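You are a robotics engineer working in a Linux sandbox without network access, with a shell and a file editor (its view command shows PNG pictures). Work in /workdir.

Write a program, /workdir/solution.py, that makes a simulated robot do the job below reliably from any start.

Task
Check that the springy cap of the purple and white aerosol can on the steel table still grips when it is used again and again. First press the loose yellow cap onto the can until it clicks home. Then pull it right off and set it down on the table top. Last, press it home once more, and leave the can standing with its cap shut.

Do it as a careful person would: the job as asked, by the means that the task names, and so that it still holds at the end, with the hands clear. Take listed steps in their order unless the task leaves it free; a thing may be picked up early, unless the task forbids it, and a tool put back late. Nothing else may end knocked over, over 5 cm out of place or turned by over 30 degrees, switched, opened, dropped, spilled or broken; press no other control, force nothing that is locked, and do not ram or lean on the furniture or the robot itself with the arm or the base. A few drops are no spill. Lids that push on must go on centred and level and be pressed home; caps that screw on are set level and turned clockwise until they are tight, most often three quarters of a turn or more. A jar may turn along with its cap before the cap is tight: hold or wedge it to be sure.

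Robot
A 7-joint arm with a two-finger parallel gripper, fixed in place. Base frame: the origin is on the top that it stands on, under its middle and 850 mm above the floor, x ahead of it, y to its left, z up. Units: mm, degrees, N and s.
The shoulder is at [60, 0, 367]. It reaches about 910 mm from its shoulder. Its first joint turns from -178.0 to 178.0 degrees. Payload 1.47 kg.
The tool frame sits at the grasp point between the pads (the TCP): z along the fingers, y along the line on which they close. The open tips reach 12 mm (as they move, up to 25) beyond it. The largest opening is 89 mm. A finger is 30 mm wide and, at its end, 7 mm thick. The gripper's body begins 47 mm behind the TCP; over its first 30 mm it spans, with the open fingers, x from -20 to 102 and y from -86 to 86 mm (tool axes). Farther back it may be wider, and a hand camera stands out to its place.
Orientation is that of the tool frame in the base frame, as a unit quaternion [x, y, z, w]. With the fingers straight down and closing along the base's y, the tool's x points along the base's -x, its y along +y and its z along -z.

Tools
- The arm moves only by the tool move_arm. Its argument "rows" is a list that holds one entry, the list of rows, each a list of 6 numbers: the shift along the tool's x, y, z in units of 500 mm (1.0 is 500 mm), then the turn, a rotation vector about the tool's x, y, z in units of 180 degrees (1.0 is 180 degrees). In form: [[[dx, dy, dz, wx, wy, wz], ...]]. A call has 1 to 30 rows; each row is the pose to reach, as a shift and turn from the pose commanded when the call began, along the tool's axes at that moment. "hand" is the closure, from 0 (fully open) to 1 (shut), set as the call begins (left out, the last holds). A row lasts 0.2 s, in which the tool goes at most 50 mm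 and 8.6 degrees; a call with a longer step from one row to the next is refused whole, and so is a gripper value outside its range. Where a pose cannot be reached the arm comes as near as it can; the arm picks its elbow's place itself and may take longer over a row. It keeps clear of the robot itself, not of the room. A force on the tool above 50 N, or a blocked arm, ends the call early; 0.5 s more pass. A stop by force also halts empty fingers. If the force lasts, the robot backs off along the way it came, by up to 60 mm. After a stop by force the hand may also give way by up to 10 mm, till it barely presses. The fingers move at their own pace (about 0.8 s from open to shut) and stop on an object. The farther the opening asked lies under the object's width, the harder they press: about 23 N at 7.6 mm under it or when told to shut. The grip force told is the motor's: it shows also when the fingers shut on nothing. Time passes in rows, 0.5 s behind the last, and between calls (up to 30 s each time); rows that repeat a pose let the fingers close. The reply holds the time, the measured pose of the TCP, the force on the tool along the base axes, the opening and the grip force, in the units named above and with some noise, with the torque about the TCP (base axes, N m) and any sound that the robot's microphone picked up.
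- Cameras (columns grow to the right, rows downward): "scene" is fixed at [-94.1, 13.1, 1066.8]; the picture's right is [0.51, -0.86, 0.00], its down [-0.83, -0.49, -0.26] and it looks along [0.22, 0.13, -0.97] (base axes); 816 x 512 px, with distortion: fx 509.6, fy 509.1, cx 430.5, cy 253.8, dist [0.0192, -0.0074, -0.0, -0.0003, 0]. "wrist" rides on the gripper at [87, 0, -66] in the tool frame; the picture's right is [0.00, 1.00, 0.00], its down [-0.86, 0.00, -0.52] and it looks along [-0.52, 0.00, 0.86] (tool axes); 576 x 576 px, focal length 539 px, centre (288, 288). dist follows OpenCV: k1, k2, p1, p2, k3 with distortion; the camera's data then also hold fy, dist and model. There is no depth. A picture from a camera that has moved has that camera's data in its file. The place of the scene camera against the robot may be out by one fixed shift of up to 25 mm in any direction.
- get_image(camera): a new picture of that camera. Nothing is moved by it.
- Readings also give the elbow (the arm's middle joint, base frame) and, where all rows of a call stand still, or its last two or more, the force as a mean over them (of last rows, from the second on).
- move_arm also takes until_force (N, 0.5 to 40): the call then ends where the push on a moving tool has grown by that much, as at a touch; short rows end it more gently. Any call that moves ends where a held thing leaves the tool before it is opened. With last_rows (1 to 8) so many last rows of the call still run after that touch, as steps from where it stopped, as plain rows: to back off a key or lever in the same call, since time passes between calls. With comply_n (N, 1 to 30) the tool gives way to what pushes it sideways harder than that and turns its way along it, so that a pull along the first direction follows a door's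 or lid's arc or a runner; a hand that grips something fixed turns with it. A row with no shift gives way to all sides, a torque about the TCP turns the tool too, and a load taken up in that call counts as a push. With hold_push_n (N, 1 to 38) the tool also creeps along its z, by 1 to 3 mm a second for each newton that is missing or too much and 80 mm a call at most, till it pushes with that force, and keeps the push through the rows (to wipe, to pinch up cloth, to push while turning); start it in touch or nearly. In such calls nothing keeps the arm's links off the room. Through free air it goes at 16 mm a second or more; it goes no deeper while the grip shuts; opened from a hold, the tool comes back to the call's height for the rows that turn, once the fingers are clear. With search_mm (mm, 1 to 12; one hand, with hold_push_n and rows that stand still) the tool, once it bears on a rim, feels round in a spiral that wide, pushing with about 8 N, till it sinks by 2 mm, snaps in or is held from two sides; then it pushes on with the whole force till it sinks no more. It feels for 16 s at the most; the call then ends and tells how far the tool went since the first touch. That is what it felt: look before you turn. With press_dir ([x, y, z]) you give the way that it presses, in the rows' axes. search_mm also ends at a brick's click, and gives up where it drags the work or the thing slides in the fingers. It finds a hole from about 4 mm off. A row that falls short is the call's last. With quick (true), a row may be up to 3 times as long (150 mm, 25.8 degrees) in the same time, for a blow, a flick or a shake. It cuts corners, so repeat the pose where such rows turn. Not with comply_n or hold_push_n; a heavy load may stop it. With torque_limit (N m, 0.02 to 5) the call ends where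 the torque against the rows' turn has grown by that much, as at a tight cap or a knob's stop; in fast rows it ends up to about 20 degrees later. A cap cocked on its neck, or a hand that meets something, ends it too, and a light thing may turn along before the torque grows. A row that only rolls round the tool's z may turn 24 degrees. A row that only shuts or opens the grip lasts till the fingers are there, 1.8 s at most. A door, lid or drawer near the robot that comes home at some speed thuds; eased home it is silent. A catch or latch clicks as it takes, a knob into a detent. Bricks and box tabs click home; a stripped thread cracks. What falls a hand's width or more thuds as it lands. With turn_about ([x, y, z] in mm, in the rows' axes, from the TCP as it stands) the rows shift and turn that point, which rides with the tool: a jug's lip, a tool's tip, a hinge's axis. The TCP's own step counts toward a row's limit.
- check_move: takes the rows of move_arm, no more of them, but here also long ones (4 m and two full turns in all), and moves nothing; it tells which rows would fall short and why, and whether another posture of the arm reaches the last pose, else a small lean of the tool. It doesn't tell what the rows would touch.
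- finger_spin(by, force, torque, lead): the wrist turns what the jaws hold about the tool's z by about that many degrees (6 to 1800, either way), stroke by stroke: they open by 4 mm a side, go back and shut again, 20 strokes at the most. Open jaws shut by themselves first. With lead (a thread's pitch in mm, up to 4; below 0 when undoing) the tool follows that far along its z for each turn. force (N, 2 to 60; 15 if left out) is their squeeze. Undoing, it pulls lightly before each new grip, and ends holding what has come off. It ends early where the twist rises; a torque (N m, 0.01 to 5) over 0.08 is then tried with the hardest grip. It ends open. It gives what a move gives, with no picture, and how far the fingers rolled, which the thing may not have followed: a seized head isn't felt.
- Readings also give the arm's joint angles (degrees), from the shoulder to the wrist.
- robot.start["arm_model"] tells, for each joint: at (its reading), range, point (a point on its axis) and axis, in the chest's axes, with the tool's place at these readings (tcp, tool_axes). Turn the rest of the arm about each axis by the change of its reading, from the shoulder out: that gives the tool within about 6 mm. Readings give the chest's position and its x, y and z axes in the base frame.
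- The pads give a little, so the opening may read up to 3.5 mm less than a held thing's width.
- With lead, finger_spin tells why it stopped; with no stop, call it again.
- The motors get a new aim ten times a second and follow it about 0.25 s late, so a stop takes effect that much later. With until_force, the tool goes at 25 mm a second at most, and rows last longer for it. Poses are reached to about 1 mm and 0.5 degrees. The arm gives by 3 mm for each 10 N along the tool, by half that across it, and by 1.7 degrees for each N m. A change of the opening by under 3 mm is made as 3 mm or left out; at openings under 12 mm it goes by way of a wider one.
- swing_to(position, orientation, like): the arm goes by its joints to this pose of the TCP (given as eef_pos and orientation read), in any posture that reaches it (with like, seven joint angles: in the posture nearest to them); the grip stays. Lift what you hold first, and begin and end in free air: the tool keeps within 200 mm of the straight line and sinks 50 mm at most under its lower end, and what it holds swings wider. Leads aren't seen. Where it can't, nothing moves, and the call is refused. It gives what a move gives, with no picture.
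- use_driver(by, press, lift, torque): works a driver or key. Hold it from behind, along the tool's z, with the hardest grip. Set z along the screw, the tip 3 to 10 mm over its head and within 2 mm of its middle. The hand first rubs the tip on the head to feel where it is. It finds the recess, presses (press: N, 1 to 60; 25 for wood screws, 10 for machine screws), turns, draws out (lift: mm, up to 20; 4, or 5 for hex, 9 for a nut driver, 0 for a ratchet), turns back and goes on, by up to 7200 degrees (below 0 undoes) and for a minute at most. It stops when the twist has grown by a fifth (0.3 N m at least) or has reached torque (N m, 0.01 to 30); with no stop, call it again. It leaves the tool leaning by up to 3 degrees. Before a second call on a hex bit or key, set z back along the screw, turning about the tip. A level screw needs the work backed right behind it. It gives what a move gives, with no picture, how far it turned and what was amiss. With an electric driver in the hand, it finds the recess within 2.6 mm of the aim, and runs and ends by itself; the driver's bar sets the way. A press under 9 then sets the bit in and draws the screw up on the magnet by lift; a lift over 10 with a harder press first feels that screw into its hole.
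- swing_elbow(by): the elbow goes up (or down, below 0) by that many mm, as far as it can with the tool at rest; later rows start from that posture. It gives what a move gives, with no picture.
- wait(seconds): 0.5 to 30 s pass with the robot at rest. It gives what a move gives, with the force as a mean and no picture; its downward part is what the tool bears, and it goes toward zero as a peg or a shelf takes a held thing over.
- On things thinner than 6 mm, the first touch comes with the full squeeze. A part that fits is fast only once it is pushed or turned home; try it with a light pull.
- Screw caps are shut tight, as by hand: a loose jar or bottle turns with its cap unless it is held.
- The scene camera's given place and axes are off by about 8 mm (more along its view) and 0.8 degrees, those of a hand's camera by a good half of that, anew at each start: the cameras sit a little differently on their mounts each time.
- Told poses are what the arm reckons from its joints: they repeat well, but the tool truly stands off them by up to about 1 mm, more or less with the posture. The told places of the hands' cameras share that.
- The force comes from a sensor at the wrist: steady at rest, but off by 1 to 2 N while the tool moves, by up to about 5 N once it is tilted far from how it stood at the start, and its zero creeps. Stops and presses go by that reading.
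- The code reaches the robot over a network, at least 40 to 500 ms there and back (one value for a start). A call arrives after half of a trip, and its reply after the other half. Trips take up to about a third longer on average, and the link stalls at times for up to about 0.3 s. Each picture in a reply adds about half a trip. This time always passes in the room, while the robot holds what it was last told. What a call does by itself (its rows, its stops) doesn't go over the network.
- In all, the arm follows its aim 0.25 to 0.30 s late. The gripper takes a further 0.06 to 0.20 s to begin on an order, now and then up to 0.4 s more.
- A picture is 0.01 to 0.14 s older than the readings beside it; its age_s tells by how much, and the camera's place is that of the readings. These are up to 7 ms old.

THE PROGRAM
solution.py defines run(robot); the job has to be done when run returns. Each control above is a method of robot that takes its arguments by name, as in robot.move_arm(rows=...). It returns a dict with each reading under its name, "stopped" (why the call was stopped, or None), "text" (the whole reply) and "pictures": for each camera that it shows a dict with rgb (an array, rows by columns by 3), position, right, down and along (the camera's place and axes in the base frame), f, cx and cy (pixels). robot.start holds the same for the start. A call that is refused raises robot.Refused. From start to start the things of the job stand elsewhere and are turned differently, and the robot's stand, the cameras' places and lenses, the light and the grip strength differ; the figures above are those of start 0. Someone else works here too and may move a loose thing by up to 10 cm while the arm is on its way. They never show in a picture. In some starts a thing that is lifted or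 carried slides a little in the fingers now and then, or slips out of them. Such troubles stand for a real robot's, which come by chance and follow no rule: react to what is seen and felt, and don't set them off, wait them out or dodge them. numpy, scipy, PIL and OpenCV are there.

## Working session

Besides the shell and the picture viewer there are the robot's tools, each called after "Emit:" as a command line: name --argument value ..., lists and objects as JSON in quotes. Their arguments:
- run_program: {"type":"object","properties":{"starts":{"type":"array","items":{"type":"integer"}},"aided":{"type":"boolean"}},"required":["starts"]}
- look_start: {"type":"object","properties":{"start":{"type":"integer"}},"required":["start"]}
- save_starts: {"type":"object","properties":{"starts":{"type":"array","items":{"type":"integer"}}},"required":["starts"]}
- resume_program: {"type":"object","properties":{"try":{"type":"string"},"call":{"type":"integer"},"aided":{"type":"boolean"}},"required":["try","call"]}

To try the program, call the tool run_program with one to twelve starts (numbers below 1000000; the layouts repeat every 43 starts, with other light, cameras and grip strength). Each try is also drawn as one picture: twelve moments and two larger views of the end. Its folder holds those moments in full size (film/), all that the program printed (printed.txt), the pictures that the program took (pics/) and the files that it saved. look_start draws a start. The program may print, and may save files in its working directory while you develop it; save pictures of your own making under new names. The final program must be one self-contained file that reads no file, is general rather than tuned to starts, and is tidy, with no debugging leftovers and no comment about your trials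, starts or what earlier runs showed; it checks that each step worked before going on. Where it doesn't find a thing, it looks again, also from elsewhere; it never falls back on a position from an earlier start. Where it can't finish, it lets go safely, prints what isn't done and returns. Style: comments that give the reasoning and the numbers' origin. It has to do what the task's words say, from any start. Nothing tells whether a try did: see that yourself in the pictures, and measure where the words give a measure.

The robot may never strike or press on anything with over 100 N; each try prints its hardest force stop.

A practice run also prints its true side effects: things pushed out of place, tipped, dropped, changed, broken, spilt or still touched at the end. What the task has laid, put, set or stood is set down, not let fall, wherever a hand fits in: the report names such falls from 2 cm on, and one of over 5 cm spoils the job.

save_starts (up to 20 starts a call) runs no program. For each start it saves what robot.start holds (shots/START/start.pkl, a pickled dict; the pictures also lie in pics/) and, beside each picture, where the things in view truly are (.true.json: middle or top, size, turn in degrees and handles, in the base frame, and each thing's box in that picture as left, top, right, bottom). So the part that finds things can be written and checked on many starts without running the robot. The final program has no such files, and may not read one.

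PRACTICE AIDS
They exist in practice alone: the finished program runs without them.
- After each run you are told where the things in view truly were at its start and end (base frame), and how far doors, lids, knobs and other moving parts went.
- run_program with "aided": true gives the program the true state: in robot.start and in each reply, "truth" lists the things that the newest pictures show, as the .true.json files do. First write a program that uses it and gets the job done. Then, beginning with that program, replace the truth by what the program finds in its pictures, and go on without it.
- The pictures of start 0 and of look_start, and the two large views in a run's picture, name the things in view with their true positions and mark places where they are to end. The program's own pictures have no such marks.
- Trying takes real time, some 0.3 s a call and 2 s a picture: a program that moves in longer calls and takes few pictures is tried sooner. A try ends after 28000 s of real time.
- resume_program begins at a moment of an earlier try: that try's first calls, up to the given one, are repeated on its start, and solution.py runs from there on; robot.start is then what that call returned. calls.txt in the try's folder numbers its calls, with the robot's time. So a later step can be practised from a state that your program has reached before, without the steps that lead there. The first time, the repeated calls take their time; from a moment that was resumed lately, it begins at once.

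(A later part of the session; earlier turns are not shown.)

```bash
cd /workdir && cat dev/main.py
```

```text
"""Press the cap onto the aerosol can, pull it off, set it down and press it on again."""
from collections import namedtuple
from contextlib import suppress

import cv2
import numpy as np
from scipy.ndimage import map_coordinates
from scipy.optimize import least_squares
from scipy.spatial.transform import Rotation

UP = np.array([0.0, 0.0, 1.0])
ROUND = np.eye(3)
SHARP = 10
SUPPORT = {"band": 0.3, "can": 2.8, "held": 1.5}
PASSES = ((8, False), (5, True), (3, True), (1.5, True), (1, True))

RADIUS = 33.0
CAP_HEIGHT = 60.0
CAN_HEIGHT = 230.0
SEAT = 200.0
BAND = (10.0, 152.0)
CAN_WEIGHT = 5.0

FIRST_AXIS = np.array([60.0, 0.0])
PLATE_LOW = np.array([-150.0, -129.0])
PLATE_HIGH = np.array([137.0, 212.0])
PLATE_TOP = 100.0

LEAN = 12.0
TIPPED = -55.0
GRIP = 33.0
TRAVEL = 320.0

OPEN = 89.0
LIGHT = 59.0
FIRM = 55.0


class Failure(Exception):
    """A step could not be done."""


# ---------------------------------------------------------------- geometry

def wrap(angle):
    return (angle + 180) % 360 - 180


def heading(angle):
    return np.array([np.cos(np.radians(angle)), np.sin(np.radians(angle))])


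def polar(place):
    x, y = place[:2] - FIRST_AXIS
    return np.degrees(np.arctan2(y, x)), np.hypot(x, y)


def distance(a, b):
    return np.linalg.norm(a[..., :2] - b[..., :2], axis=-1)


def at(place, height):
    return np.array([place[0], place[1], height])


def hand_axes(yaw, lean=LEAN):
    return Rotation.from_euler("ZXY", [yaw, 180, -lean], degrees=True)


def plate_gap(places):
    places = places[..., :2]
    beyond = np.maximum(PLATE_LOW - places, places - PLATE_HIGH)
    return np.linalg.norm(np.maximum(beyond, 0), axis=-1) + np.minimum(beyond.max(-1), 0)


def floor_under(places):
    return PLATE_TOP * (plate_gap(places) < 0)


def clear_of_plate(place):
    away, gap = place[:2] - np.clip(place[:2], PLATE_LOW, PLATE_HIGH), plate_gap(place)
    return place[:2] + away * (max(0, (RADIUS + 18) / gap - 1) if gap > 0 else 0)


def line(corners, count):
    corners = np.array(corners, float)
    return np.concatenate([np.linspace(a, b, count) for a, b in zip(corners, corners[1:])])


HAND = np.concatenate([
    line([(-20, -86, -47), (20, -86, -47), (102, -45, -47), (102, 45, -47),
          (20, 86, -47), (-20, 86, -47), (-20, -86, -47)], 12),
    line([(-15, -55, 15), (15, -55, 15)], 3), line([(-15, 55, 15), (15, 55, 15)], 3),
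    line([(-40, -50, -300), (-40, -50, -110), (-40, 50, -110), (-40, 50, -300)], 8)])


def bearing_cost(tcp, bearing, can=None, lean=LEAN):
    axes = hand_axes(polar(tcp)[0] + bearing, lean)
    hand = axes.apply(HAND) + tcp
    gaps = [25.0, *plate_gap(hand[hand[:, 2] < (PLATE_TOP + 10) * (plate_gap(tcp) > 0)])]
    if can is not None and distance(can, tcp) > RADIUS:
        gaps += [*(distance(hand[hand[:, 2] < CAN_HEIGHT + 40], can) - RADIUS)]
    wrist = polar(tcp + axes.apply([0, 0, -247]))[1] - 76
    reach = distance(hand, FIRST_AXIS).max()
    return (8 * (25 - min(gaps)) + 3 * max(0, (170 if tcp[2] < 150 else 125) - wrist)
            + max(0, reach - 320) + 0.15 * abs(bearing))


def best_bearings(cost, choices=range(-180, 181, 5)):
    costs = {bearing: cost(bearing) for bearing in choices}
    ranked = []
    for bearing in sorted(costs, key=costs.get):
        if costs[bearing] < min(costs.values()) + 120 and all(abs(bearing - other) >= 20 for other in ranked):
            ranked.append(bearing)
    return ranked[:4]


def pose_at(azimuth, radius, height, bearing):
    return at(FIRST_AXIS + radius * heading(azimuth), height), hand_axes(azimuth + bearing)


def ring_pose(azimuth, bearing):
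    return pose_at(azimuth, 215 - 35 * heading(bearing)[0], TRAVEL, bearing)


def plan_rub(can, rests):
    azimuth, radius = polar(can)
    via = FIRST_AXIS + min(radius, 240) * heading(azimuth)
    options = []
    for normal in np.array([(1, 0), (0, 1), (0, -1)], float):
        for slide in np.arange(-200, 201, 8):
            on_edge = np.clip(1000 * normal + slide * abs(normal[::-1]), PLATE_LOW + 12, PLATE_HIGH - 12)
            spot = on_edge + (12 + RADIUS) * normal
            way = np.linspace(via, spot + 8 * normal, 30)
            crowding = min(12 * k + max(0, 110 - distance(spot, rest)) for k, rest in enumerate(rests))
            cost = (distance(via, spot) + 20 * max(0, RADIUS + 5 - plate_gap(way[3:]).min())
                    + 20 * max(0, 150 - polar(spot)[1]) + 5 * crowding)
            options.append((cost, via, spot, normal))
    return min(options, key=lambda option: option[0])[1:]


# ---------------------------------------------------------------- seeing

class Shape:
    def __init__(self, name, radius, low, high, solid):
        self.name, self.radius, self.low, self.high = name, radius, low, high
        self.solid = solid

    def outline(self, eye, count, frame):
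        eye = eye @ np.linalg.inv(frame)
        facing = np.arctan2(eye[..., 1], eye[..., 0])[..., None]
        half = np.arccos(self.radius / np.maximum(np.hypot(eye[..., 0], eye[..., 1]), self.radius + 1))[..., None]
        t = (np.arange(count) + 0.5) / count
        bottom = 2 * t * (half - np.pi * (self.solid & (eye[..., 2:] < self.low))) - half
        top = 2 * t * (np.pi * (self.solid & (eye[..., 2:] > self.high)) - half) + half
        turn = facing[..., None] + np.stack([bottom, half + 0 * t, top, 0 * t - half], -2)
        z = self.low + (self.high - self.low) * np.stack([0 * t, t, 0 * t + 1, 1 - t])
        return np.stack([self.radius * np.cos(turn), self.radius * np.sin(turn), z + 0 * turn], -1) @ frame


CAP = Shape("cap", 32.7, 0.0, CAP_HEIGHT, True)
CAN = Shape("can", RADIUS, *BAND, False)
COLLAR = Shape("collar", RADIUS, BAND[1], 194.0, False)


class Fit(namedtuple("Fit", "foot axis support")):
    @property
    def middle(self):
        return self.foot + CAP_HEIGHT / 2 * self.axis

    @property
    def lying(self):
        return abs(self.axis[2]) < 0.5

    @property
    def upright(self):
        return self.axis[2] > 0.5

    @property
    def yaw(self):
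        return np.degrees(np.arctan2(self.axis[1], self.axis[0]))


def grid_around(point, spread, step):
    steps = [np.arange(-half, half + 1, step) for half in spread]
    return point + np.stack(np.meshgrid(*steps), -1).reshape(-1, 3)


class Picture:
    def __init__(self, data):
        self.eye = np.array(data["position"], float)
        self.axes = np.array([data["right"], data["down"], data["along"]], float)
        self.focal = np.array([data["f"], data.get("fy", data["f"])], float)
        self.centre = np.array([data["cx"], data["cy"]], float)
        self.dist = data.get("dist", (0, 0, 0, 0, 0))
        rgb = np.asarray(data["rgb"], np.float32)
        self.size = np.array(rgb.shape[1::-1])
        top = rgb.max(2)
        grey = rgb[(top - rgb.min(2) < 0.25 * top) & (top > 50) & (top < 245)]
        if len(grey) > 1000:
            rgb = rgb / np.median(grey / grey.mean(1, keepdims=True), axis=0)
        red, green, blue = self.colours = cv2.split(cv2.GaussianBlur(rgb, (0, 0), 0.8))
        excess = 2 * green - red - blue
        total = red + green + blue + 30
        self.tint = {CAP: excess, CAN: -excess, COLLAR: red + green - 2 * blue}
        self.mask = {CAP: np.clip(np.minimum(excess, red - blue) / total / 0.07 - 0.5, 0, 1),
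                     CAN: np.clip(np.minimum(-excess, 4 * (blue - green)) / total / 0.11 - 0.5, 0, 1)}

    def pixels(self, points):
        seen = (points - self.eye) @ self.axes.T
        xy = np.clip(seen[..., :2] / np.maximum(seen[..., 2:], 1), -1.5, 1.5)
        r2 = (xy ** 2).sum(-1, keepdims=True)
        k1, k2, _, _, k3 = self.dist
        return xy * (1 + r2 * (k1 + r2 * (k2 + r2 * k3))) * self.focal + self.centre

    def inside(self, pixels):
        return ((pixels > 1) & (pixels < self.size - 2)).all(-1)

    @staticmethod
    def sample(image, pixels):
        flat = map_coordinates(image, [pixels[..., 1].ravel(), pixels[..., 0].ravel()], order=1)
        return flat.reshape(pixels.shape[:-1])

    def contour(self, points):
        pixels = self.pixels(points)
        along = np.gradient(pixels, axis=-2)
        normals = along[..., ::-1] * [-1, 1] / (np.linalg.norm(along, axis=-1, keepdims=True) + 1e-9)
        scale = self.focal[0] / np.linalg.norm(points - self.eye, axis=-1, keepdims=True)
        return pixels, normals, scale

    def best_match(self, shape, feet, frame=ROUND):
        pixels, normals, scale = self.contour(shape.outline(self.eye - feet, 10, frame) + feet[:, None, None])
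        inner, middle, outer = (pixels + normals * scale * mm for mm in (-4, -1.5, 4))
        mask = self.mask[shape]
        gain = np.maximum(self.sample(mask, inner), self.sample(mask, middle)) - self.sample(mask, outer)
        weight = (self.inside(inner) & self.inside(outer)) * np.array([[0.5], [1], [1.5], [1]])
        scores = (gain * weight).sum((1, 2)) / np.maximum(weight.sum((1, 2)), 24)
        return feet[scores.argmax()], scores.max()

    def search(self, shape):
        feet = grid_around(at(FIRST_AXIS, 0), (520, 520, 0), 4.0)
        feet[:, 2] = floor_under(feet)
        feet = feet[(distance(feet, FIRST_AXIS) < 520) & ((feet[:, 2] == 0) | (shape is CAP))]
        near = cv2.dilate(np.uint8(self.mask[shape] > 0.5), np.ones((15, 15)))
        axis = np.outer(np.linspace(shape.low, shape.high, 6), UP)
        feet = feet[self.sample(near, self.pixels(feet[:, None] + axis)).any(1)]
        return self.best_match(shape, feet) if len(feet) else (None, 0.0)

    def edges(self, shape, points, reach, sharp):
        pixels, normals, scale = self.contour(points)
        offsets = np.maximum(reach * scale, 3) * np.linspace(-1, 1, 41)
        probes = pixels[..., None, :] + normals[..., None, :] * offsets[..., None]
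        slope = lambda image: np.gradient(self.sample(image, probes), axis=-1) / np.gradient(offsets, axis=-1)
        strength = -slope(self.tint[shape])
        if sharp:
            strength[1::2] = np.linalg.norm([slope(colour)[1::2] for colour in self.colours], axis=0)
        peak = strength.max(-1, keepdims=True)
        best = np.take_along_axis(offsets, strength.argmax(-1)[..., None], -1)
        crest = np.maximum(strength - 0.6 * peak, 0) * (abs(offsets - best) < 2.5) + 1e-9
        found = pixels + normals * (crest * offsets).sum(-1, keepdims=True) / crest.sum(-1, keepdims=True)
        inner, outer = (self.sample(self.tint[shape], found + normals * px) for px in (-3, 3))
        good = (inner > 20) & (outer < 0.55 * inner)
        if sharp:
            good[1::2] = peak[1::2, :, 0] > SHARP
        return found, normals, good & self.inside(probes).all(-1)

    def fit(self, shape, foot, height_doubt, tilt_doubt, frame=ROUND):
        pose = np.array([*foot, 0.0, 0.0, 0.0])
        prior, doubt = pose.copy(), np.array([30, 30, height_doubt, tilt_doubt, tilt_doubt, 20])
        for reach, sharp in PASSES:
            turn = Rotation.from_rotvec(pose[3:], degrees=True)
            runs = []
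            for part in (CAN, COLLAR) if shape is CAN else (shape,):
                own = part.outline(turn.inv().apply(self.eye - pose[:3]), 30, frame)
                runs.append((own, *self.edges(part, own @ turn.as_matrix().T + pose[:3], reach, sharp)))
            own, found, normals, good = map(np.concatenate, zip(*runs))
            if good.sum() < 20:
                return None

            def misses(trial):
                points = Rotation.from_rotvec(trial[3:], degrees=True).apply(own[good]) + trial[:3]
                return ((self.pixels(points) - found[good]) * normals[good]).sum(1)

            def misfit(trial):
                off = misses(trial) / (0.5 * reach)
                return np.r_[np.sign(off) * np.sqrt(np.log1p(off ** 2)) * 0.25 * reach, (trial - prior) / doubt]

            pose = least_squares(misfit, pose, max_nfev=30).x
        hits = good.copy()
        hits[good] = abs(misses(pose)) < 1.2
        return Fit(pose[:3], Rotation.from_rotvec(pose[3:], degrees=True).apply(frame[2]), hits.mean(1))

    def standing_can(self, guess=None):
        foot, score = self.search(CAN)
        starts = [] if guess is None else [at(guess, 0)]
        if score > 0.15:
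            away = at(foot - self.eye, 0) / max(distance(foot, self.eye), 1)
            starts += [foot + shift * away for shift in (0, 16, -16)]
        fits = [fit for fit in (self.fit(CAN, start, 4, 0.5) for start in starts) if fit and abs(fit.foot[2]) < 22]
        best = max(fits, key=lambda fit: fit.support.sum(), default=None)
        return best if best and best.support[2] > SUPPORT["band"] and best.support.sum() > SUPPORT["can"] else None

    def cap_near(self, rim, spread, frame=ROUND):
        foot, score = self.best_match(CAP, grid_around(rim, spread, 3.0), frame)
        fit = self.fit(CAP, foot, 20, 4, frame) if score > 0.3 else None
        return fit if fit and fit.support.sum() > SUPPORT["held"] else None

    def loose_cap(self):
        foot, score = self.search(CAP)
        if score < 0.2:
            return None
        matches = []
        for yaw in range(0, 180, 15):
            frame = Rotation.from_euler("yz", [90, yaw], degrees=True).as_matrix().T
            feet = grid_around(foot + RADIUS * UP - CAP_HEIGHT / 2 * frame[2], (40, 40, 0), 4.0)
            matches.append((*self.best_match(CAP, feet, frame), frame))
        starts = [(foot, score, ROUND), *sorted(matches, key=lambda match: -match[1])[:2]]
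        fits = [self.fit(CAP, start, 4, 0.5, frame) for start, _, frame in starts]
        fits = [fit for fit in fits if fit and abs(fit.middle[2] - floor_under(fit.middle) - 31) < 22
                and (fit.support.sum() > 2 if fit.lying else fit.support[2] > 0.5)]
        return max(fits, key=lambda fit: fit.support.sum() + 0.5 * (not fit.lying), default=None)

    def by_its_ends(self, cap):
        toward = cap.axis * np.sign(cap.axis @ (self.eye - cap.middle))
        across = np.linalg.svd(toward[None])[2][1:]
        rays = heading(np.arange(0, 360, 15)).T @ across
        radii = np.array([20, 23, 26, 29.5, 30.5, 31.5, 32.5])[:, None, None]
        pixels = self.pixels(cap.middle + CAP_HEIGHT / 2 * toward + radii * rays)
        light = self.sample(self.colours[1], pixels)[:, self.inside(pixels).all(0)]
        self.ratio = np.median(light[:3].mean(0) / light[3:].max(0)) if light.size else 1
        axis = -toward if self.ratio < 0.75 else toward
        return Fit(cap.middle - CAP_HEIGHT / 2 * axis, axis, cap.support)


# ---------------------------------------------------------------- moving

class Arm:
    def __init__(self, robot):
        self.robot = robot
        self.state = robot.start
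        self.model = robot.start["arm_model"]
        self.chest = np.array(robot.start["chest position"], float)
        self.opening = OPEN
        self.holding = False
        self.sounds = ""

    @property
    def position(self):
        return np.array(self.state["eef_pos"], float)

    @property
    def axes(self):
< truncated lines 354-542 >
...("can", can)
        if can:
            self.can = can.foot[:2]
        if not self.arm.holding:
            cap = can and self.cap_on_can(picture, can) or picture.loose_cap()
            if cap:
                cap = self.cap = picture.by_its_ends(cap)
            self.debug("cap %.2f" % getattr(picture, "ratio", 0), cap)
        return {CAN: can, CAP: cap}

    def find(self, shape):
        arm, tried = self.arm, []
        known = self.can if shape is CAN else self.cap and self.cap.middle
        last = polar(arm.position if known is None else known)[0]
        sweep = sorted(range(-120, 111, 23), key=lambda aim: abs(aim - last))
        if known is not None:
            sweep.insert(0, last)
        while sweep and len(tried) < 16:
            hint, score = arm.look("scene").search(shape)
            fresh = score > 0.1 and all(abs(polar(hint)[0] - aim) > 6 for aim in tried)
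            aim = polar(hint)[0] if fresh else sweep.pop(0)
            tried.append(aim)
            side = -1 if aim > 60 or arm.faces_right else 1
            view = aim + side * (22 if arm.holding else 38)
            if any(arm.swing_round(view, 90 * side, right) for right in arm.sides(view)) and self.note()[shape]:
                return
        raise Failure(f"the {shape.name} cannot be found")

    def go_over(self, tcp, hover, bearings):
        held = self.arm.holding
        if not self.arm.go_over(tcp, hover, bearings) and held == self.arm.holding:
            raise Failure("the arm cannot get there")

    def go_over_can(self, hover):
        tcp = at(self.can, SEAT + GRIP)
        bearings = best_bearings(lambda bearing: bearing_cost(tcp, bearing) + 0.05 * abs(bearing - self.arm.bearing))
        self.go_over(tcp, hover, bearings if self.can_bearing is None else [self.can_bearing, *bearings])

    # -- the cap alone

    def cap_bearings(self, cap):
        tcp = cap.middle + (GRIP - CAP_HEIGHT / 2) * UP
        cost = lambda bearing: bearing_cost(tcp, bearing, self.can) + 0.05 * abs(bearing - self.arm.bearing)
        if not cap.lying:
            return best_bearings(cost)
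        detour = {wrap(cap.yaw - polar(tcp)[0] + turn): extra for turn, extra in ((0, 0), (180, 80), (90, 140), (-90, 140))}
        return best_bearings(lambda bearing: cost(bearing) + detour[bearing], detour)

    def grasp_cap(self):
        arm = self.arm
        for _ in range(6):
            if arm.opening < OPEN:
                arm.grip(OPEN)
            aim = self.cap
            floor = SEAT if aim.middle[2] > SEAT else floor_under(aim.middle)
            hover = min(floor + 140, SEAT + 95)
            self.go_over(at(aim.middle, floor + GRIP), max(hover, 270), self.cap_bearings(aim))
            cap = arm.move(at(aim.middle, hover), until_force=10) and self.note()[CAP]
            if not cap:
                self.find(CAN)
                self.find(CAP)
                continue
            quarters = round(wrap(arm.yaw - cap.yaw) / 90) * cap.lying
            yaw = cap.yaw + 90 * quarters if cap.lying else arm.yaw
            if np.linalg.norm(cap.middle - aim.middle) > 25 or cap.lying != aim.lying or abs(wrap(yaw - arm.yaw)) > 20:
                continue
            by_ends = quarters % 2
            tcp = at(cap.middle, floor + GRIP + 18 * by_ends)
            arm.move(at(tcp, floor + 95), hand_axes(yaw))
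            if arm.move(tcp, hand_axes(yaw), until_force=8):
                arm.grip(LIGHT - 4 * by_ends)
                clear = tcp if floor else at(clear_of_plate(tcp), tcp[2])
                if arm.follow([(clear + 10 * UP, arm.axes), (clear + 45 * UP, arm.axes)], step=20) and arm.holding:
                    self.homes = self.homes or [clear[:2], clear_of_plate(self.can)]
                    return cap
            self.let_go()
            self.find(CAP)
        raise Failure("the cap could not be picked up")

    def pick_cap(self):
        for _ in range(8):
            if self.grasp_cap().upright:
                return
            self.set_down_cap(TIPPED)
        raise Failure("the cap could not be stood upright")

    def held_cap(self, picture):
        width, across = self.arm.state["grip_width"], self.arm.axes.apply([0, 1, 0])
        frame = ROUND + (width / (2 * RADIUS) - 1) * np.outer(across, across) * (width < 63)
        held = self.arm.holding and picture.cap_near(self.arm.position - (GRIP + 12) * UP, (15, 15, 30), frame)
        self.debug("held", held)
        return held if held and held.support[0] > 0.5 else None

    def rests(self, lean):
        places = [place for place in np.linspace(*self.homes, 6) if plate_gap(place) > RADIUS + 15]
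        room = min(100, max(distance(place, self.can) for place in places))
        choices = []
        for place in places:
            def cost(bearing):
                return (sum(bearing_cost(at(place, GRIP), bearing, self.can, each) for each in {lean, LEAN})
                        + 0.1 * abs(bearing - self.arm.bearing) + distance(place, self.homes[0]))
            if distance(place, self.can) >= room:
                bearings = best_bearings(cost)
                choices.append((cost(bearings[0]), place, bearings))
        return [choice[1:] for choice in sorted(choices, key=lambda choice: choice[0])]

    def lower_cap(self, rest, bearings, lean):
        arm, tcp = self.arm, at(rest, GRIP)
        if not arm.go_over(tcp, 270, bearings, lean):
            return False
        self.cap = Fit(at(rest, 0), UP, None)
        held = lean == LEAN and self.held_cap(arm.look())
        tcp = at(tcp, 0) + arm.position - held.foot if held else tcp + 20 * UP
        if arm.holding and arm.move(tcp + 35 * UP, hand_axes(arm.yaw, lean), step=25, until_force=10):
            arm.move(at(tcp, 20), step=5, until_force=4)
        return arm.holding and arm.position[2] < tcp[2] + 25

    def set_down_cap(self, lean=LEAN):
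        arm = self.arm
        placed = any(arm.holding and self.lower_cap(*choice, lean) for choice in self.rests(lean))
        if arm.holding and not placed:
            raise Failure("there is no room to set the cap down")
        arm.grip(OPEN)
        back = arm.position + 30 * UP + arm.axes.apply([0, 0, -15])
        arm.follow([(back, arm.axes), (at(arm.position, max(140, back[2])), hand_axes(arm.yaw))], step=20)
        if not self.note()[CAP]:
            self.find(CAP)
        return placed and self.cap.upright

    # -- pressing

    def line_up(self):
        arm = self.arm
        free = arm.force
        for _ in range(8):
            picture = arm.look()
            held, can = self.held_cap(picture), picture.standing_can(self.can)
            self.debug("can", can)
            if arm.holding and (not can or distance(can.foot, arm.position) > 50):
                self.find(CAN)
                self.go_over_can(305)
                free = arm.force
                continue
            if not held or np.linalg.norm(arm.force - free) > 3:
                return None
            self.can = can.foot[:2]
            seat = can.foot + SEAT * can.axis
            gap, off = held.foot[2] - seat[2], distance(held.foot, seat)
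            lean = np.cross(held.axis, can.axis)
            self.debug("diff", held.foot - seat)
            if gap > 40 and np.linalg.norm(lean) > np.radians(4):
                turn = Rotation.from_rotvec(lean)
                wrist = seat + (turn * arm.axes).apply([0, 0, -150])
                if polar(wrist)[1] > max(330, polar(seat)[1] - 20):
                    return None
                arm.move(at(seat, held.foot[2]) + turn.apply(arm.position - held.foot), turn * arm.axes, step=10)
            elif gap < 25 and off < 1.2:
                return at(0.5 * (seat - held.foot), -gap)
            else:
                over = arm.position + at(seat - held.foot, 0) * (1 if gap > 25 or off > 2 else 0.7)
                down = over + (18 - gap) * UP * (off < 20)
                arm.follow([(over, arm.axes), (down, arm.axes)], step=15, settle=1)
        return None

    def press_cap(self):
        arm = self.arm
        for _ in range(8):
            if not arm.holding:
                self.pick_cap()
            self.go_over_can(305)
            way = self.line_up()
            if way is not None:
                arm.sounds, over = "", arm.position + at(way, 0)
                arm.follow([(over, arm.axes), (over + (way[2] - 12) * UP, arm.axes)], step=2, until_force=17,
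                           hand=arm.closure(FIRM))
                if "snap" in arm.sounds:
                    self.release()
                    return
                arm.move(at(arm.position, TRAVEL), step=20, hand=arm.closure(LIGHT))
            elif arm.holding:
                self.set_down_cap()
            if not arm.holding and arm.opening < OPEN:
                self.release()
                if not self.note()[CAP]:
                    self.find(CAP)
        raise Failure("the cap did not click home")

    def release(self):
        arm = self.arm
        arm.grip(OPEN)
        arm.follow([(at(arm.position, max(arm.position[2], SEAT + 70)), arm.axes),
                    (at(arm.position, SEAT + 95), hand_axes(arm.yaw))], step=20)

    def over_shut_can(self):
        for _ in range(4):
            picture = self.arm.look()
            can = picture.standing_can(self.can)
            self.debug("can", can)
            cap = can and self.cap_on_can(picture, can)
            seat = can and can.foot + SEAT * can.axis
            if cap and distance(cap.foot, seat) < 5 and -7 < cap.foot[2] - seat[2] < 4:
                self.can = can.foot[:2]
                if distance(seat, self.arm.position) < 30:
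                    return seat
            else:
                self.find(CAN)
            self.go_over_can(SEAT + 95)
        raise Failure("the can is not seen standing with its cap shut")

    # -- the can by its cap

    def bears_can(self):
        load = self.empty_force - self.arm.force[2]
        if abs(load - CAN_WEIGHT) < 1.2:
            self.empty_force -= 0.5 * (load - CAN_WEIGHT)
        return self.arm.holding and load > 0.6 * CAN_WEIGHT and "pop" not in self.arm.sounds

    def grip_can(self):
        arm = self.arm
        for _ in range(4):
            seat = self.over_shut_can()
            axes = hand_axes(arm.yaw)
            arm.move(at(seat, SEAT + 90), axes)
            if arm.move(at(seat, SEAT + GRIP), axes, until_force=8, settle=3):
                self.empty_force = arm.force[2]
                arm.grip(FIRM)
                if arm.holding:
                    return
            self.release()
        raise Failure("the capped can could not be gripped")

    def lift(self):
        self.arm.move(self.arm.position + 10 * UP, step=2.2, settle=2)

    def carry(self, route):
        arm = self.arm
        height = arm.position[2]
        nearest = np.argmin([distance(place, arm.position) + abs(bearing - arm.bearing) for place, bearing in route])
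        for place, bearing in route[nearest:]:
            if not self.bears_can() or not arm.move(at(place, height), hand_axes(polar(place)[0] + bearing), step=13):
                return False
            self.can, self.can_bearing = arm.position[:2], bearing
        return self.bears_can()

    def stand_can(self, force):
        self.arm.move(self.arm.position - 40 * UP, step=2, until_force=force)

    def rub(self, normal):
        arm, inward = self.arm, -at(normal, 0)
        self.stand_can(4)
        axes, start = hand_axes(arm.yaw), arm.position + 4 * UP
        arm.move(start, axes, step=2.2, settle=3)
        free, depth = arm.force, 3.0
        for _ in range(14):
            low = start + depth * inward
            done = arm.follow([(low, axes), (low + 10 * UP, axes)], step=1.3, settle=2)
            if not done or not self.bears_can():
                return
            push = (free - arm.force) @ inward
            if not arm.follow([(low - 4 * inward + 10 * UP, axes), (low - 4 * inward, axes)], step=6):
                return
            depth += 2 if push < 0.7 else 0.7 if push < 2 else -1.5
        arm.move(start, step=4)

    def pull_cap(self):
        arm = self.arm
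        for _ in range(5):
            self.grip_can()
            if not self.route:
                self.homes[1] = clear_of_plate(arm.position)
                via, spot, normal = plan_rub(arm.position[:2], self.homes)
                self.route = self.plan_route(arm.position[:2], via, spot + 7 * normal)
            arm.sounds = ""
            self.lift()
            if self.carry(self.route):
                self.rub(normal)
            if "pop" in arm.sounds:
                arm.move(at(arm.position, SEAT + 105), step=10, hand=arm.closure(LIGHT))
                if not self.note()[CAN]:
                    self.find(CAN)
                return
            if arm.holding:
                self.stand_can(17)
            self.release()
        raise Failure("the cap did not come off")

    def plan_route(self, home, via, end):
        first = self.arm.bearing
        last = best_bearings(lambda bearing: bearing_cost(at(end, SEAT + GRIP), bearing) + 0.05 * abs(bearing - first))[0]
        lengths = np.cumsum([0, distance(home, via), distance(via, end)]) + [0, 0.01, 0.02]
        count = int(max(lengths[-1] / 25, abs(last - first) / 8)) + 2
        return [(np.array([np.interp(t * lengths[-1], lengths, part) for part in zip(home, via, end)]),
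                 first + (last - first) * t * t) for t in np.linspace(0, 1, count)]

    def return_can(self):
        arm = self.arm
        for _ in range(6):
            if distance(self.can, self.route[0][0]) < 15:
                return
            self.grip_can()
            arm.sounds = ""
            self.lift()
            if not self.carry(self.route[::-1]) and "pop" in arm.sounds:
                self.press_cap()
                continue
            if arm.holding:
                self.stand_can(17)
            self.release()
        raise Failure("the can is not back in its place")

    def let_go(self):
        if self.arm.holding:
            self.arm.move(at(self.arm.position, 10), step=5, until_force=6)
        self.arm.grip(OPEN)

    def give_up(self):
        with suppress(Failure):
            if self.arm.holding and self.homes and self.arm.position[2] > SEAT + 80:
                self.set_down_cap()
        self.let_go()


def run(robot):
    job = Job(robot)
    try:
        job.arm.leave_start()
        job.find(CAN)
        if job.cap is None:
            job.find(CAP)
        job.press_cap()
        job.pull_cap()
        for _ in range(3):
            if not job.arm.holding:
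                job.arm.grip(OPEN)
                job.find(CAP)
                job.pick_cap()
            if job.set_down_cap():
                break
        job.press_cap()
        job.return_can()
        job.over_shut_can()
        print("Done")
    except (Failure, robot.Refused) as reason:
        print("Not done:", reason)
        job.give_up()
    job.arm.draw_in()
```

```bash
cd /workdir && cat dev/dbg.py dev/mk.sh dev/brief.py dev/ed.py dev/see.sh; ls runs | tail -20
```

```text
# ---- development logging (not part of the final program)
import sys, json
np.set_printoptions(precision=1, suppress=True, linewidth=200)
MODEL = {'at': [61.01, -27.9, -29.81, 118.78, -13.46, 86.06, -144.97], 'range': [[-175.0, 175.0], [-116.0, 118.0], [-175.0, 175.0], [-3.0, 181.0], [-175.0, 175.0], [-95.0, 178.0], [-175.0, 175.0]], 'point': [[60.0, 0.0, 0.0], [60.0, 0.0, 0.0], [-6.5, -119.9, 259.0], [35.9, -97.4, 280.3], [330.1, 87.4, 331.6], [330.1, 87.4, 331.6], [392.2, 131.1, 234.5]], 'axis': [[0.0, 0.0, 1.0], [-0.8747, 0.4847, 0.0], [-0.2268, -0.4093, 0.8838], [-0.546, 0.8049, 0.2326], [0.8161, 0.5737, -0.0697], [-0.5751, 0.8181, 0.0004], [-0.001, -0.0002, -1.0]], 'slides': [False, False, False, False, False, False, False], 'tcp': [392.0, 131.1, 84.7], 'tool_axes': [[-1.0, -0.0014, 0.001], [-0.0014, 1.0, -0.0002], [-0.001, -0.0002, -1.0]]}
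class Spy:
    def __init__(s, r):
        s.r = r; s.start = r.start; s.Refused = r.Refused; s.n = 0; s.start.setdefault('arm_model', MODEL); s.truth = {}; s.log = []; s.last = r.start
    def where(s):
        f = sys._getframe(2); names = []
        while f and f.f_code.co_name != 'run':
            if f.f_code.co_name not in ('follow', 'move', 'shift', 'g', '<genexpr>', 'swing', 'swing_round', 'look', 'command'): names.append(f.f_code.co_name)
            f = f.f_back
        return '/'.join(names[::-1]).replace('go_over/go_over', 'go_over').replace('go_over_can/', '')
    def __getattr__(s, name):
        def g(**k):
            s.n += 1
            if s.n > 700: raise RuntimeError('too many calls')
            try: o = getattr(s.r, name)(**k)
            except s.r.Refused as e:
                print(s.n, s.where(), 'REFUSED', name, str(e)[:100], np.round(k.get('like', 0))); raise
            if name == 'get_image':
                s.truth = {t['name']: t for t in o.get('truth', []) or [] if t['name'] in ('lid', 'aerosol can')}
                s.log.append(dict(n=s.n, cam=k['camera'], where=s.where(), truth=s.truth, p=list(s.last['eef_pos']), q=list(s.last['orientation']), w=s.last['grip_width']))
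                json.dump(s.log, open('piclog.json', 'w'), default=lambda a: np.asarray(a).tolist())
                print(s.n, s.where(), 'PIC', k['camera'], [(n[:3], t['centre'], t['tilt']) for n, t in s.truth.items()])
            elif name == 'check_move':
                if 'short' in o['text']: print(s.n, s.where(), 'CHECK', o['text'][:130])
            elif 'eef_pos' in o:
                s.last = o
                extra = [l[:110] for l in o['text'].split('\n') if l.startswith('heard') or 'reach' in l]
                print(s.n, 't%.0f' % o['time'], s.where() + ('' if name == 'move_arm' else '/' + name), np.array(o['eef_pos']), 'F', np.array(o.get('mean force', o['force'])), 'w', o['grip_width'], 'g', o['grasp_force'],
                      np.round(o['joint angles']).astype(int) if 'go_over' in s.where() or name == 'swing_to' else '', (o['stopped'] or '')[:64], extra or '')
            return o
        return g
def _debug(self, tag, f):
    print('    ', tag, *([f.foot, np.degrees(f.axis[:2]), 'sup', f.support] if isinstance(f, Fit) else [f]))
Job.debug = _debug
_run = run
def run(robot):
    _run(Spy(robot))
cat /workdir/dev/main.py /workdir/dev/dbg.py > /workdir/solution.py
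import sys,glob,re
# short account of each run
for run in sorted(sum((glob.glob('/workdir/runs/%s*'%a) for a in sys.argv[1:]),[])):
    L=open(run+'/printed.txt').read().split('\n');out=[];strokes=0;t='?';last=None
    for i,l in enumerate(L):
        m=re.match(r'(\d+) t(\d+) (\S*) \[(.*?)\]',l)
        if m:
            n,t,w,p=m.groups();p=[round(float(x)) for x in p.split()];tail=w.split('/')[-1]
            if tail=='press_cap' and p[2]<260:
                d=[x for x in L[max(0,i-2):i] if 'diff' in x];out.append('%s:PRESS%s'%(n,'+' if 'snap' in l else '-FAIL z%d%s'%(p[2],d[-1].split('diff')[1] if d else '')))
            elif 'heard' in l:out.append('%s:%s@%s'%(n,l.split('heard')[1][2:-2],tail)+('%d'%((strokes)//2) if 'rub' in w else str(p)))
            if tail=='rub':strokes+=1
            if 'reach' in l:out.append('%s:SHORT@%s'%(n,w))
            if tail=='swing_to' and p[2]>600:out.append('^')
            if 'left the tool' in l:out.append('%s:LOST@%s'%(n,w))
            elif 'stopped' in l and not any(w.endswith(x) for x in('press_cap','stand_can','lower_cap')):out.append('%s:STOP@%s'%(n,w))
            if 'pick_cap/set_down_cap/grip' in w:out.append('%s:TIP'%n)
            elif 'press_cap/set_down_cap/grip' in w:out.append('%s:REGRIP'%n)
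        elif 'PIC scene' in l:out.append('%s:F'%l.split()[0])
        elif ' CHECK ' in l or 'REFUSED' in l:out.append('%s:%s'%(l.split()[0],l.split()[2][:3]))
        elif l and not l[0].isdigit() and not l.startswith('    '):out.append(l[:100])
    print(run.split('/')[-1],'t',t,'pics',sum('PIC' in l for l in L),' '.join(out)[:600])
class Ed:
    def __init__(s,f='/workdir/dev/main.py'):s.f=f;s.s=open(f).read()
    def rep(s,a,b,n=1):
        assert s.s.count(a)==n,(s.s.count(a),a);s.s=s.s.replace(a,b)
    def cut(s,a,b,new):
        assert s.s.count(a)==1,(s.s.count(a),a)
        i=s.s.index(a);j=s.s.index(b,i);s.s=s.s[:i]+new+s.s[j:]
    def save(s):open(s.f,'w').write(s.s)
# usage: see.sh run size cols calls...
r=$1; s=$2; c=$3; shift 3
python3 /workdir/dev/mont.py /workdir/dev/m.jpg $s $c $(python3 /workdir/dev/data.py /workdir/runs/$r "$@")
048_start1
048_start12
048_start27
048_start38
048_start41
048_start42
049_start12
050_start12
051_start0
051_start10
051_start12
051_start2
051_start27
051_start4
051_start41
051_start5
051_start6
051_start7
051_start8
051_start9
```

```bash
cd /workdir && sed -n 345,548p dev/main.py
```

```text
        self.sounds = ""

    @property
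    def position(self):
        return np.array(self.state["eef_pos"], float)

    @property
    def axes(self):
        return Rotation.from_quat(self.state["orientation"])

    @property
    def yaw(self):
        x, y, _ = self.axes.apply([0, 1, 0])
        return np.degrees(np.arctan2(x, -y))

    @property
    def bearing(self):
        bearing = wrap(self.yaw - polar(self.position)[0])
        if abs(bearing) > 120 and bearing * self.state["joint angles"][6] > 0:
            bearing -= 360 * np.sign(bearing)
        return bearing

    @property
    def faces_right(self):
        return self.state["joint angles"][0] < -44

    @property
    def force(self):
        return np.array(self.state.get("mean force", self.state["force"]), float)

    def listen(self, reply):
        self.sounds += reply.get("text", "").partition("heard")[2].partition("\n")[0]
        return reply

    def look(self, camera="wrist"):
        return Picture(self.listen(self.robot.get_image(camera=camera))["pictures"][camera])

    def command(self, control, **arguments):
        self.state = self.listen(control(**arguments))
        stopped = self.state["stopped"] or ""
        if self.holding and self.state["grasp_force"] < 1:
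            self.grip(max(self.opening - 4, 45))
        return stopped

    def closure(self, opening):
        self.opening = opening
        return 1 - opening / OPEN

    def grip(self, opening):
        self.holding = False
        self.command(self.robot.move_arm, rows=[[[0] * 6] * 4], hand=self.closure(opening))
        self.holding = opening < OPEN and self.state["grasp_force"] > 1

    def rows(self, poses):
        back = self.axes.inv()
        return [[np.r_[back.apply(place - self.position) / 500, (back * axes).as_rotvec() / np.pi].tolist()
                 for place, axes in poses]]

    def miss(self, pose):
        return np.linalg.norm(pose[0] - self.position) + 2 * np.degrees((pose[1].inv() * self.axes).magnitude())

    def follow(self, poses, step=40.0, settle=0, **options):
        path, (start, begin) = [], (self.position, self.axes)
        for end, finish in poses:
            turn = (begin.inv() * finish).as_rotvec(degrees=True)
            count = int(max(np.linalg.norm(end - start) / step, np.linalg.norm(turn) / 7.5)) + 1
            path += [(start + t * (end - start), begin * Rotation.from_rotvec(t * turn, degrees=True))
                     for t in np.arange(1, count + 1) / count]
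            start, begin = end, finish
        hitches = 0
        while path:
            part, path = path[:24], path[24:]
            stopped = self.command(self.robot.move_arm, rows=self.rows(part + part[-1:] * (0 if path else settle)),
                                   **options)
            options.pop("hand", None)
            if hitches < 4 and ("robot's body" in stopped or "left the tool" in stopped and self.holding):
                hitches += 1
                if "robot's body" in stopped:
                    self.command(self.robot.swing_elbow, by=-15)
                path = part[np.argmin([self.miss(pose) for pose in part]):] + path
            elif stopped or self.miss(part[-1]) > 12:
                return False
        return True

    def move(self, position, axes=None, **options):
        return self.follow([(position, self.axes if axes is None else axes)], **options)

    def reaches(self, poses):
        return "fall short" not in self.robot.check_move(rows=self.rows(poses))["text"]

    def posture(self, pose, right, guess):
        model = self.model
        joints = list(zip(model["at"], np.array(model["point"]), np.array(model["axis"])))

        def misfit(angles):
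            tcp, axes = np.array(model["tcp"]), Rotation.from_matrix(np.transpose(model["tool_axes"]))
            for angle, (rest, point, axis) in zip(angles[::-1], joints[::-1]):
                turn = Rotation.from_rotvec(axis * (angle - rest), degrees=True)
                tcp, axes = turn.apply(tcp - point) + point, turn * axes
            return np.r_[tcp + self.chest - pose[0], 3 * (axes.inv() * pose[1]).as_rotvec(degrees=True), 0.05 * angles[2]]

        low, high = np.transpose(model["range"]) + [[20], [-20]]
        low[0], high[0] = (low[0], -90) if right else (-8, high[0])
        high[3] += 10
        found = least_squares(misfit, np.clip(guess, low + 1, high - 1), bounds=(low, high), xtol=1e-4)
        return found.x if np.linalg.norm(found.fun) < 15 else None

    def swing(self, pose, bearing, right):
        like = self.posture(pose, right, [polar(pose[0])[0], -40, 0, 130, 0, 100, -bearing])
        if like is None:
            return False
        for _ in range(3):
            try:
                stopped = self.command(self.robot.swing_to, position=pose[0].tolist(),
                                       orientation=pose[1].as_quat().tolist(), like=like.tolist())
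            except self.robot.Refused:
                return False
            if not ("left the tool" in stopped and self.holding):
                break
        return not stopped and self.miss(pose) < 12

    def leave_start(self):
        if abs(self.bearing) < 80 and polar(self.position)[1] > 350:
            self.move(self.position - at(60 * heading(self.yaw), 0), step=15)

    def draw_in(self):
        poses = [(at(self.position, max(self.position[2], TRAVEL)), self.axes)]
        ring = ring_pose(polar(self.position)[0], self.bearing)
        if polar(self.position)[1] > polar(ring[0])[1] + 25:
            poses.append(ring)
        if self.miss(poses[-1]) > 10:
            self.follow(poses)

    def swing_round(self, azimuth, bearing, right):
        held = self.holding
        self.draw_in()
        if right != self.faces_right:
            for side in (not right, right):
                if not any(self.swing(pose_at(-90 * side, radius, height, 0), 0, side)
                           for radius, height in ((125, 695), (150, 660))):
                    return False
        return self.holding == held and self.swing(ring_pose(azimuth, bearing), bearing, right)

    def sides(self, azimuth):
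        return [right for right in (self.faces_right, not self.faces_right)
                if (azimuth < -48 if right else azimuth > -112)]

    def go_over(self, tcp, hover, bearings, lean=LEAN):
        held, azimuth = self.holding, polar(tcp)[0]
        tries = [(side, bearing) for side in self.sides(azimuth) for bearing in bearings]
        if distance(self.position, tcp) < 60 and abs(bearings[0] - self.bearing) < 25:
            tries.insert(0, (None, bearings[0]))
        for side, bearing in tries:
            if side is not None and not self.swing_round(azimuth, bearing, side):
                if self.holding != held:
                    return False
                continue
            top = max(hover, self.position[2] if side is None else TRAVEL)
            way = [(at(self.position, top), self.axes), (at(tcp, top), hand_axes(azimuth + bearing))]
            down = [(at(tcp, top + t * (tcp[2] - top)), hand_axes(azimuth + bearing, LEAN + t * (lean - LEAN)))
                    for t in (1 / 3, 2 / 3, 1)]
            if self.reaches(way + down) and self.follow(way + [(at(tcp, hover), way[1][1])]):
                return True
            if self.holding != held:
                return False
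        return False


# ---------------------------------------------------------------- the job

class Job:
    def __init__(self, robot):
        self.arm = Arm(robot)
        self.can = None
        self.cap = None
        self.homes = None
        self.route = []
        self.can_bearing = None
        self.empty_force = 0.0

    def debug(self, *a):
        pass

    # -- finding

    def cap_on_can(self, picture, can):
        seat = can.foot + SEAT * can.axis
        cap = picture.cap_near(seat, (6, 6, 12))
        self.debug("seated", cap)
        if cap:
            self.debug("diff", cap.foot - seat)
        return cap if cap and cap.support.sum() > 2.2 and np.linalg.norm(cap.foot - seat) < 20 else None

    def note(self):
        picture = self.arm.look()
        can, cap = picture.standing_can(self.can), None
        self.debug("can", can)
        if can:
            self.can = can.foot[:2]
        if not self.arm.holding:
            cap = can and self.cap_on_can(picture, can) or picture.loose_cap()
            if cap:
                cap = self.cap = picture.by_its_ends(cap)
            self.debug("cap %.2f" % getattr(picture, "ratio", 0), cap)
```

```bash
cd /workdir && python3 dev/brief.py 051; ls runs/051_start4 runs/051_start4/film
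```

```text
051_start0 t 182 pics 17 1:F 21:PRESS+ 52:pop@rub9 55:F 85:PRESS+ Done
051_start10 t 204 pics 16 1:F 23:PRESS+ 51:pop@rub8 77:STOP@press_cap/line_up 83:PRESS+ Done
051_start12 t 275 pics 19 1:F 3:REF ^ ^ 7:F 9:F 12:F 31:PRESS+ 79:pop@rub7 109:PRESS+ Done
051_start2 t 115 pics 15 1:F 23:PRESS+ 30:pop@lift[166, 181, 243] 60:PRESS+ Done
051_start27 t 191 pics 17 1:F 23:PRESS+ 61:pop@rub2 93:PRESS+ Done
051_start4 t 160 pics 39 1:F ^ ^ 7:F 20:thud@draw_in[250, -118, 319] 20:LOST@press_cap/go_over/draw_in 26:F 35:F 39:F 47:F 51:F 59:F 63:F 71:F 75:F 83:F 87:F 95:F 99:F Not done: the cap could not be picked up
051_start41 t 184 pics 17 2:F 6:F 25:PRESS+ 51:pop@rub7 81:PRESS+ Done
051_start5 t 322 pics 31 1:F 5:F 26:PRESS+ 42:pop@rub1 50:thud@lower_cap[278, 103, 236] 50:LOST@set_down_cap/lower_cap 55:F 60:F 76:LOST@pick_cap/set_down_cap/lower_cap 78:TIP 97:TIP 112:TIP 148:PRESS+ Done
051_start6 t 87 pics 17 1:F 21:PRESS+ 25:F 33:F 41:F 49:F Not done: the can is not seen standing with its cap shut
051_start7 t 214 pics 16 1:F 23:PRESS+ 62:pop@rub13 92:PRESS+ Done
051_start8 t 240 pics 17 1:F 21:PRESS+ 66:F 84:pop@rub16 112:PRESS+ Done
051_start9 t 226 pics 17 1:F 5:F 24:PRESS+ 70:pop@rub6 100:PRESS+ Done
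runs/051_start4:
calls.txt
film
film.png
piclog.json
pics
printed.txt
solution.py

runs/051_start4/film:
00_0s.png
01_11s.png
02_28s.png
03_42s.png
04_56s.png
05_68s.png
06_80s.png
07_94s.png
08_106s.png
09_119s.png
10_150s.png
11_160s.png
```

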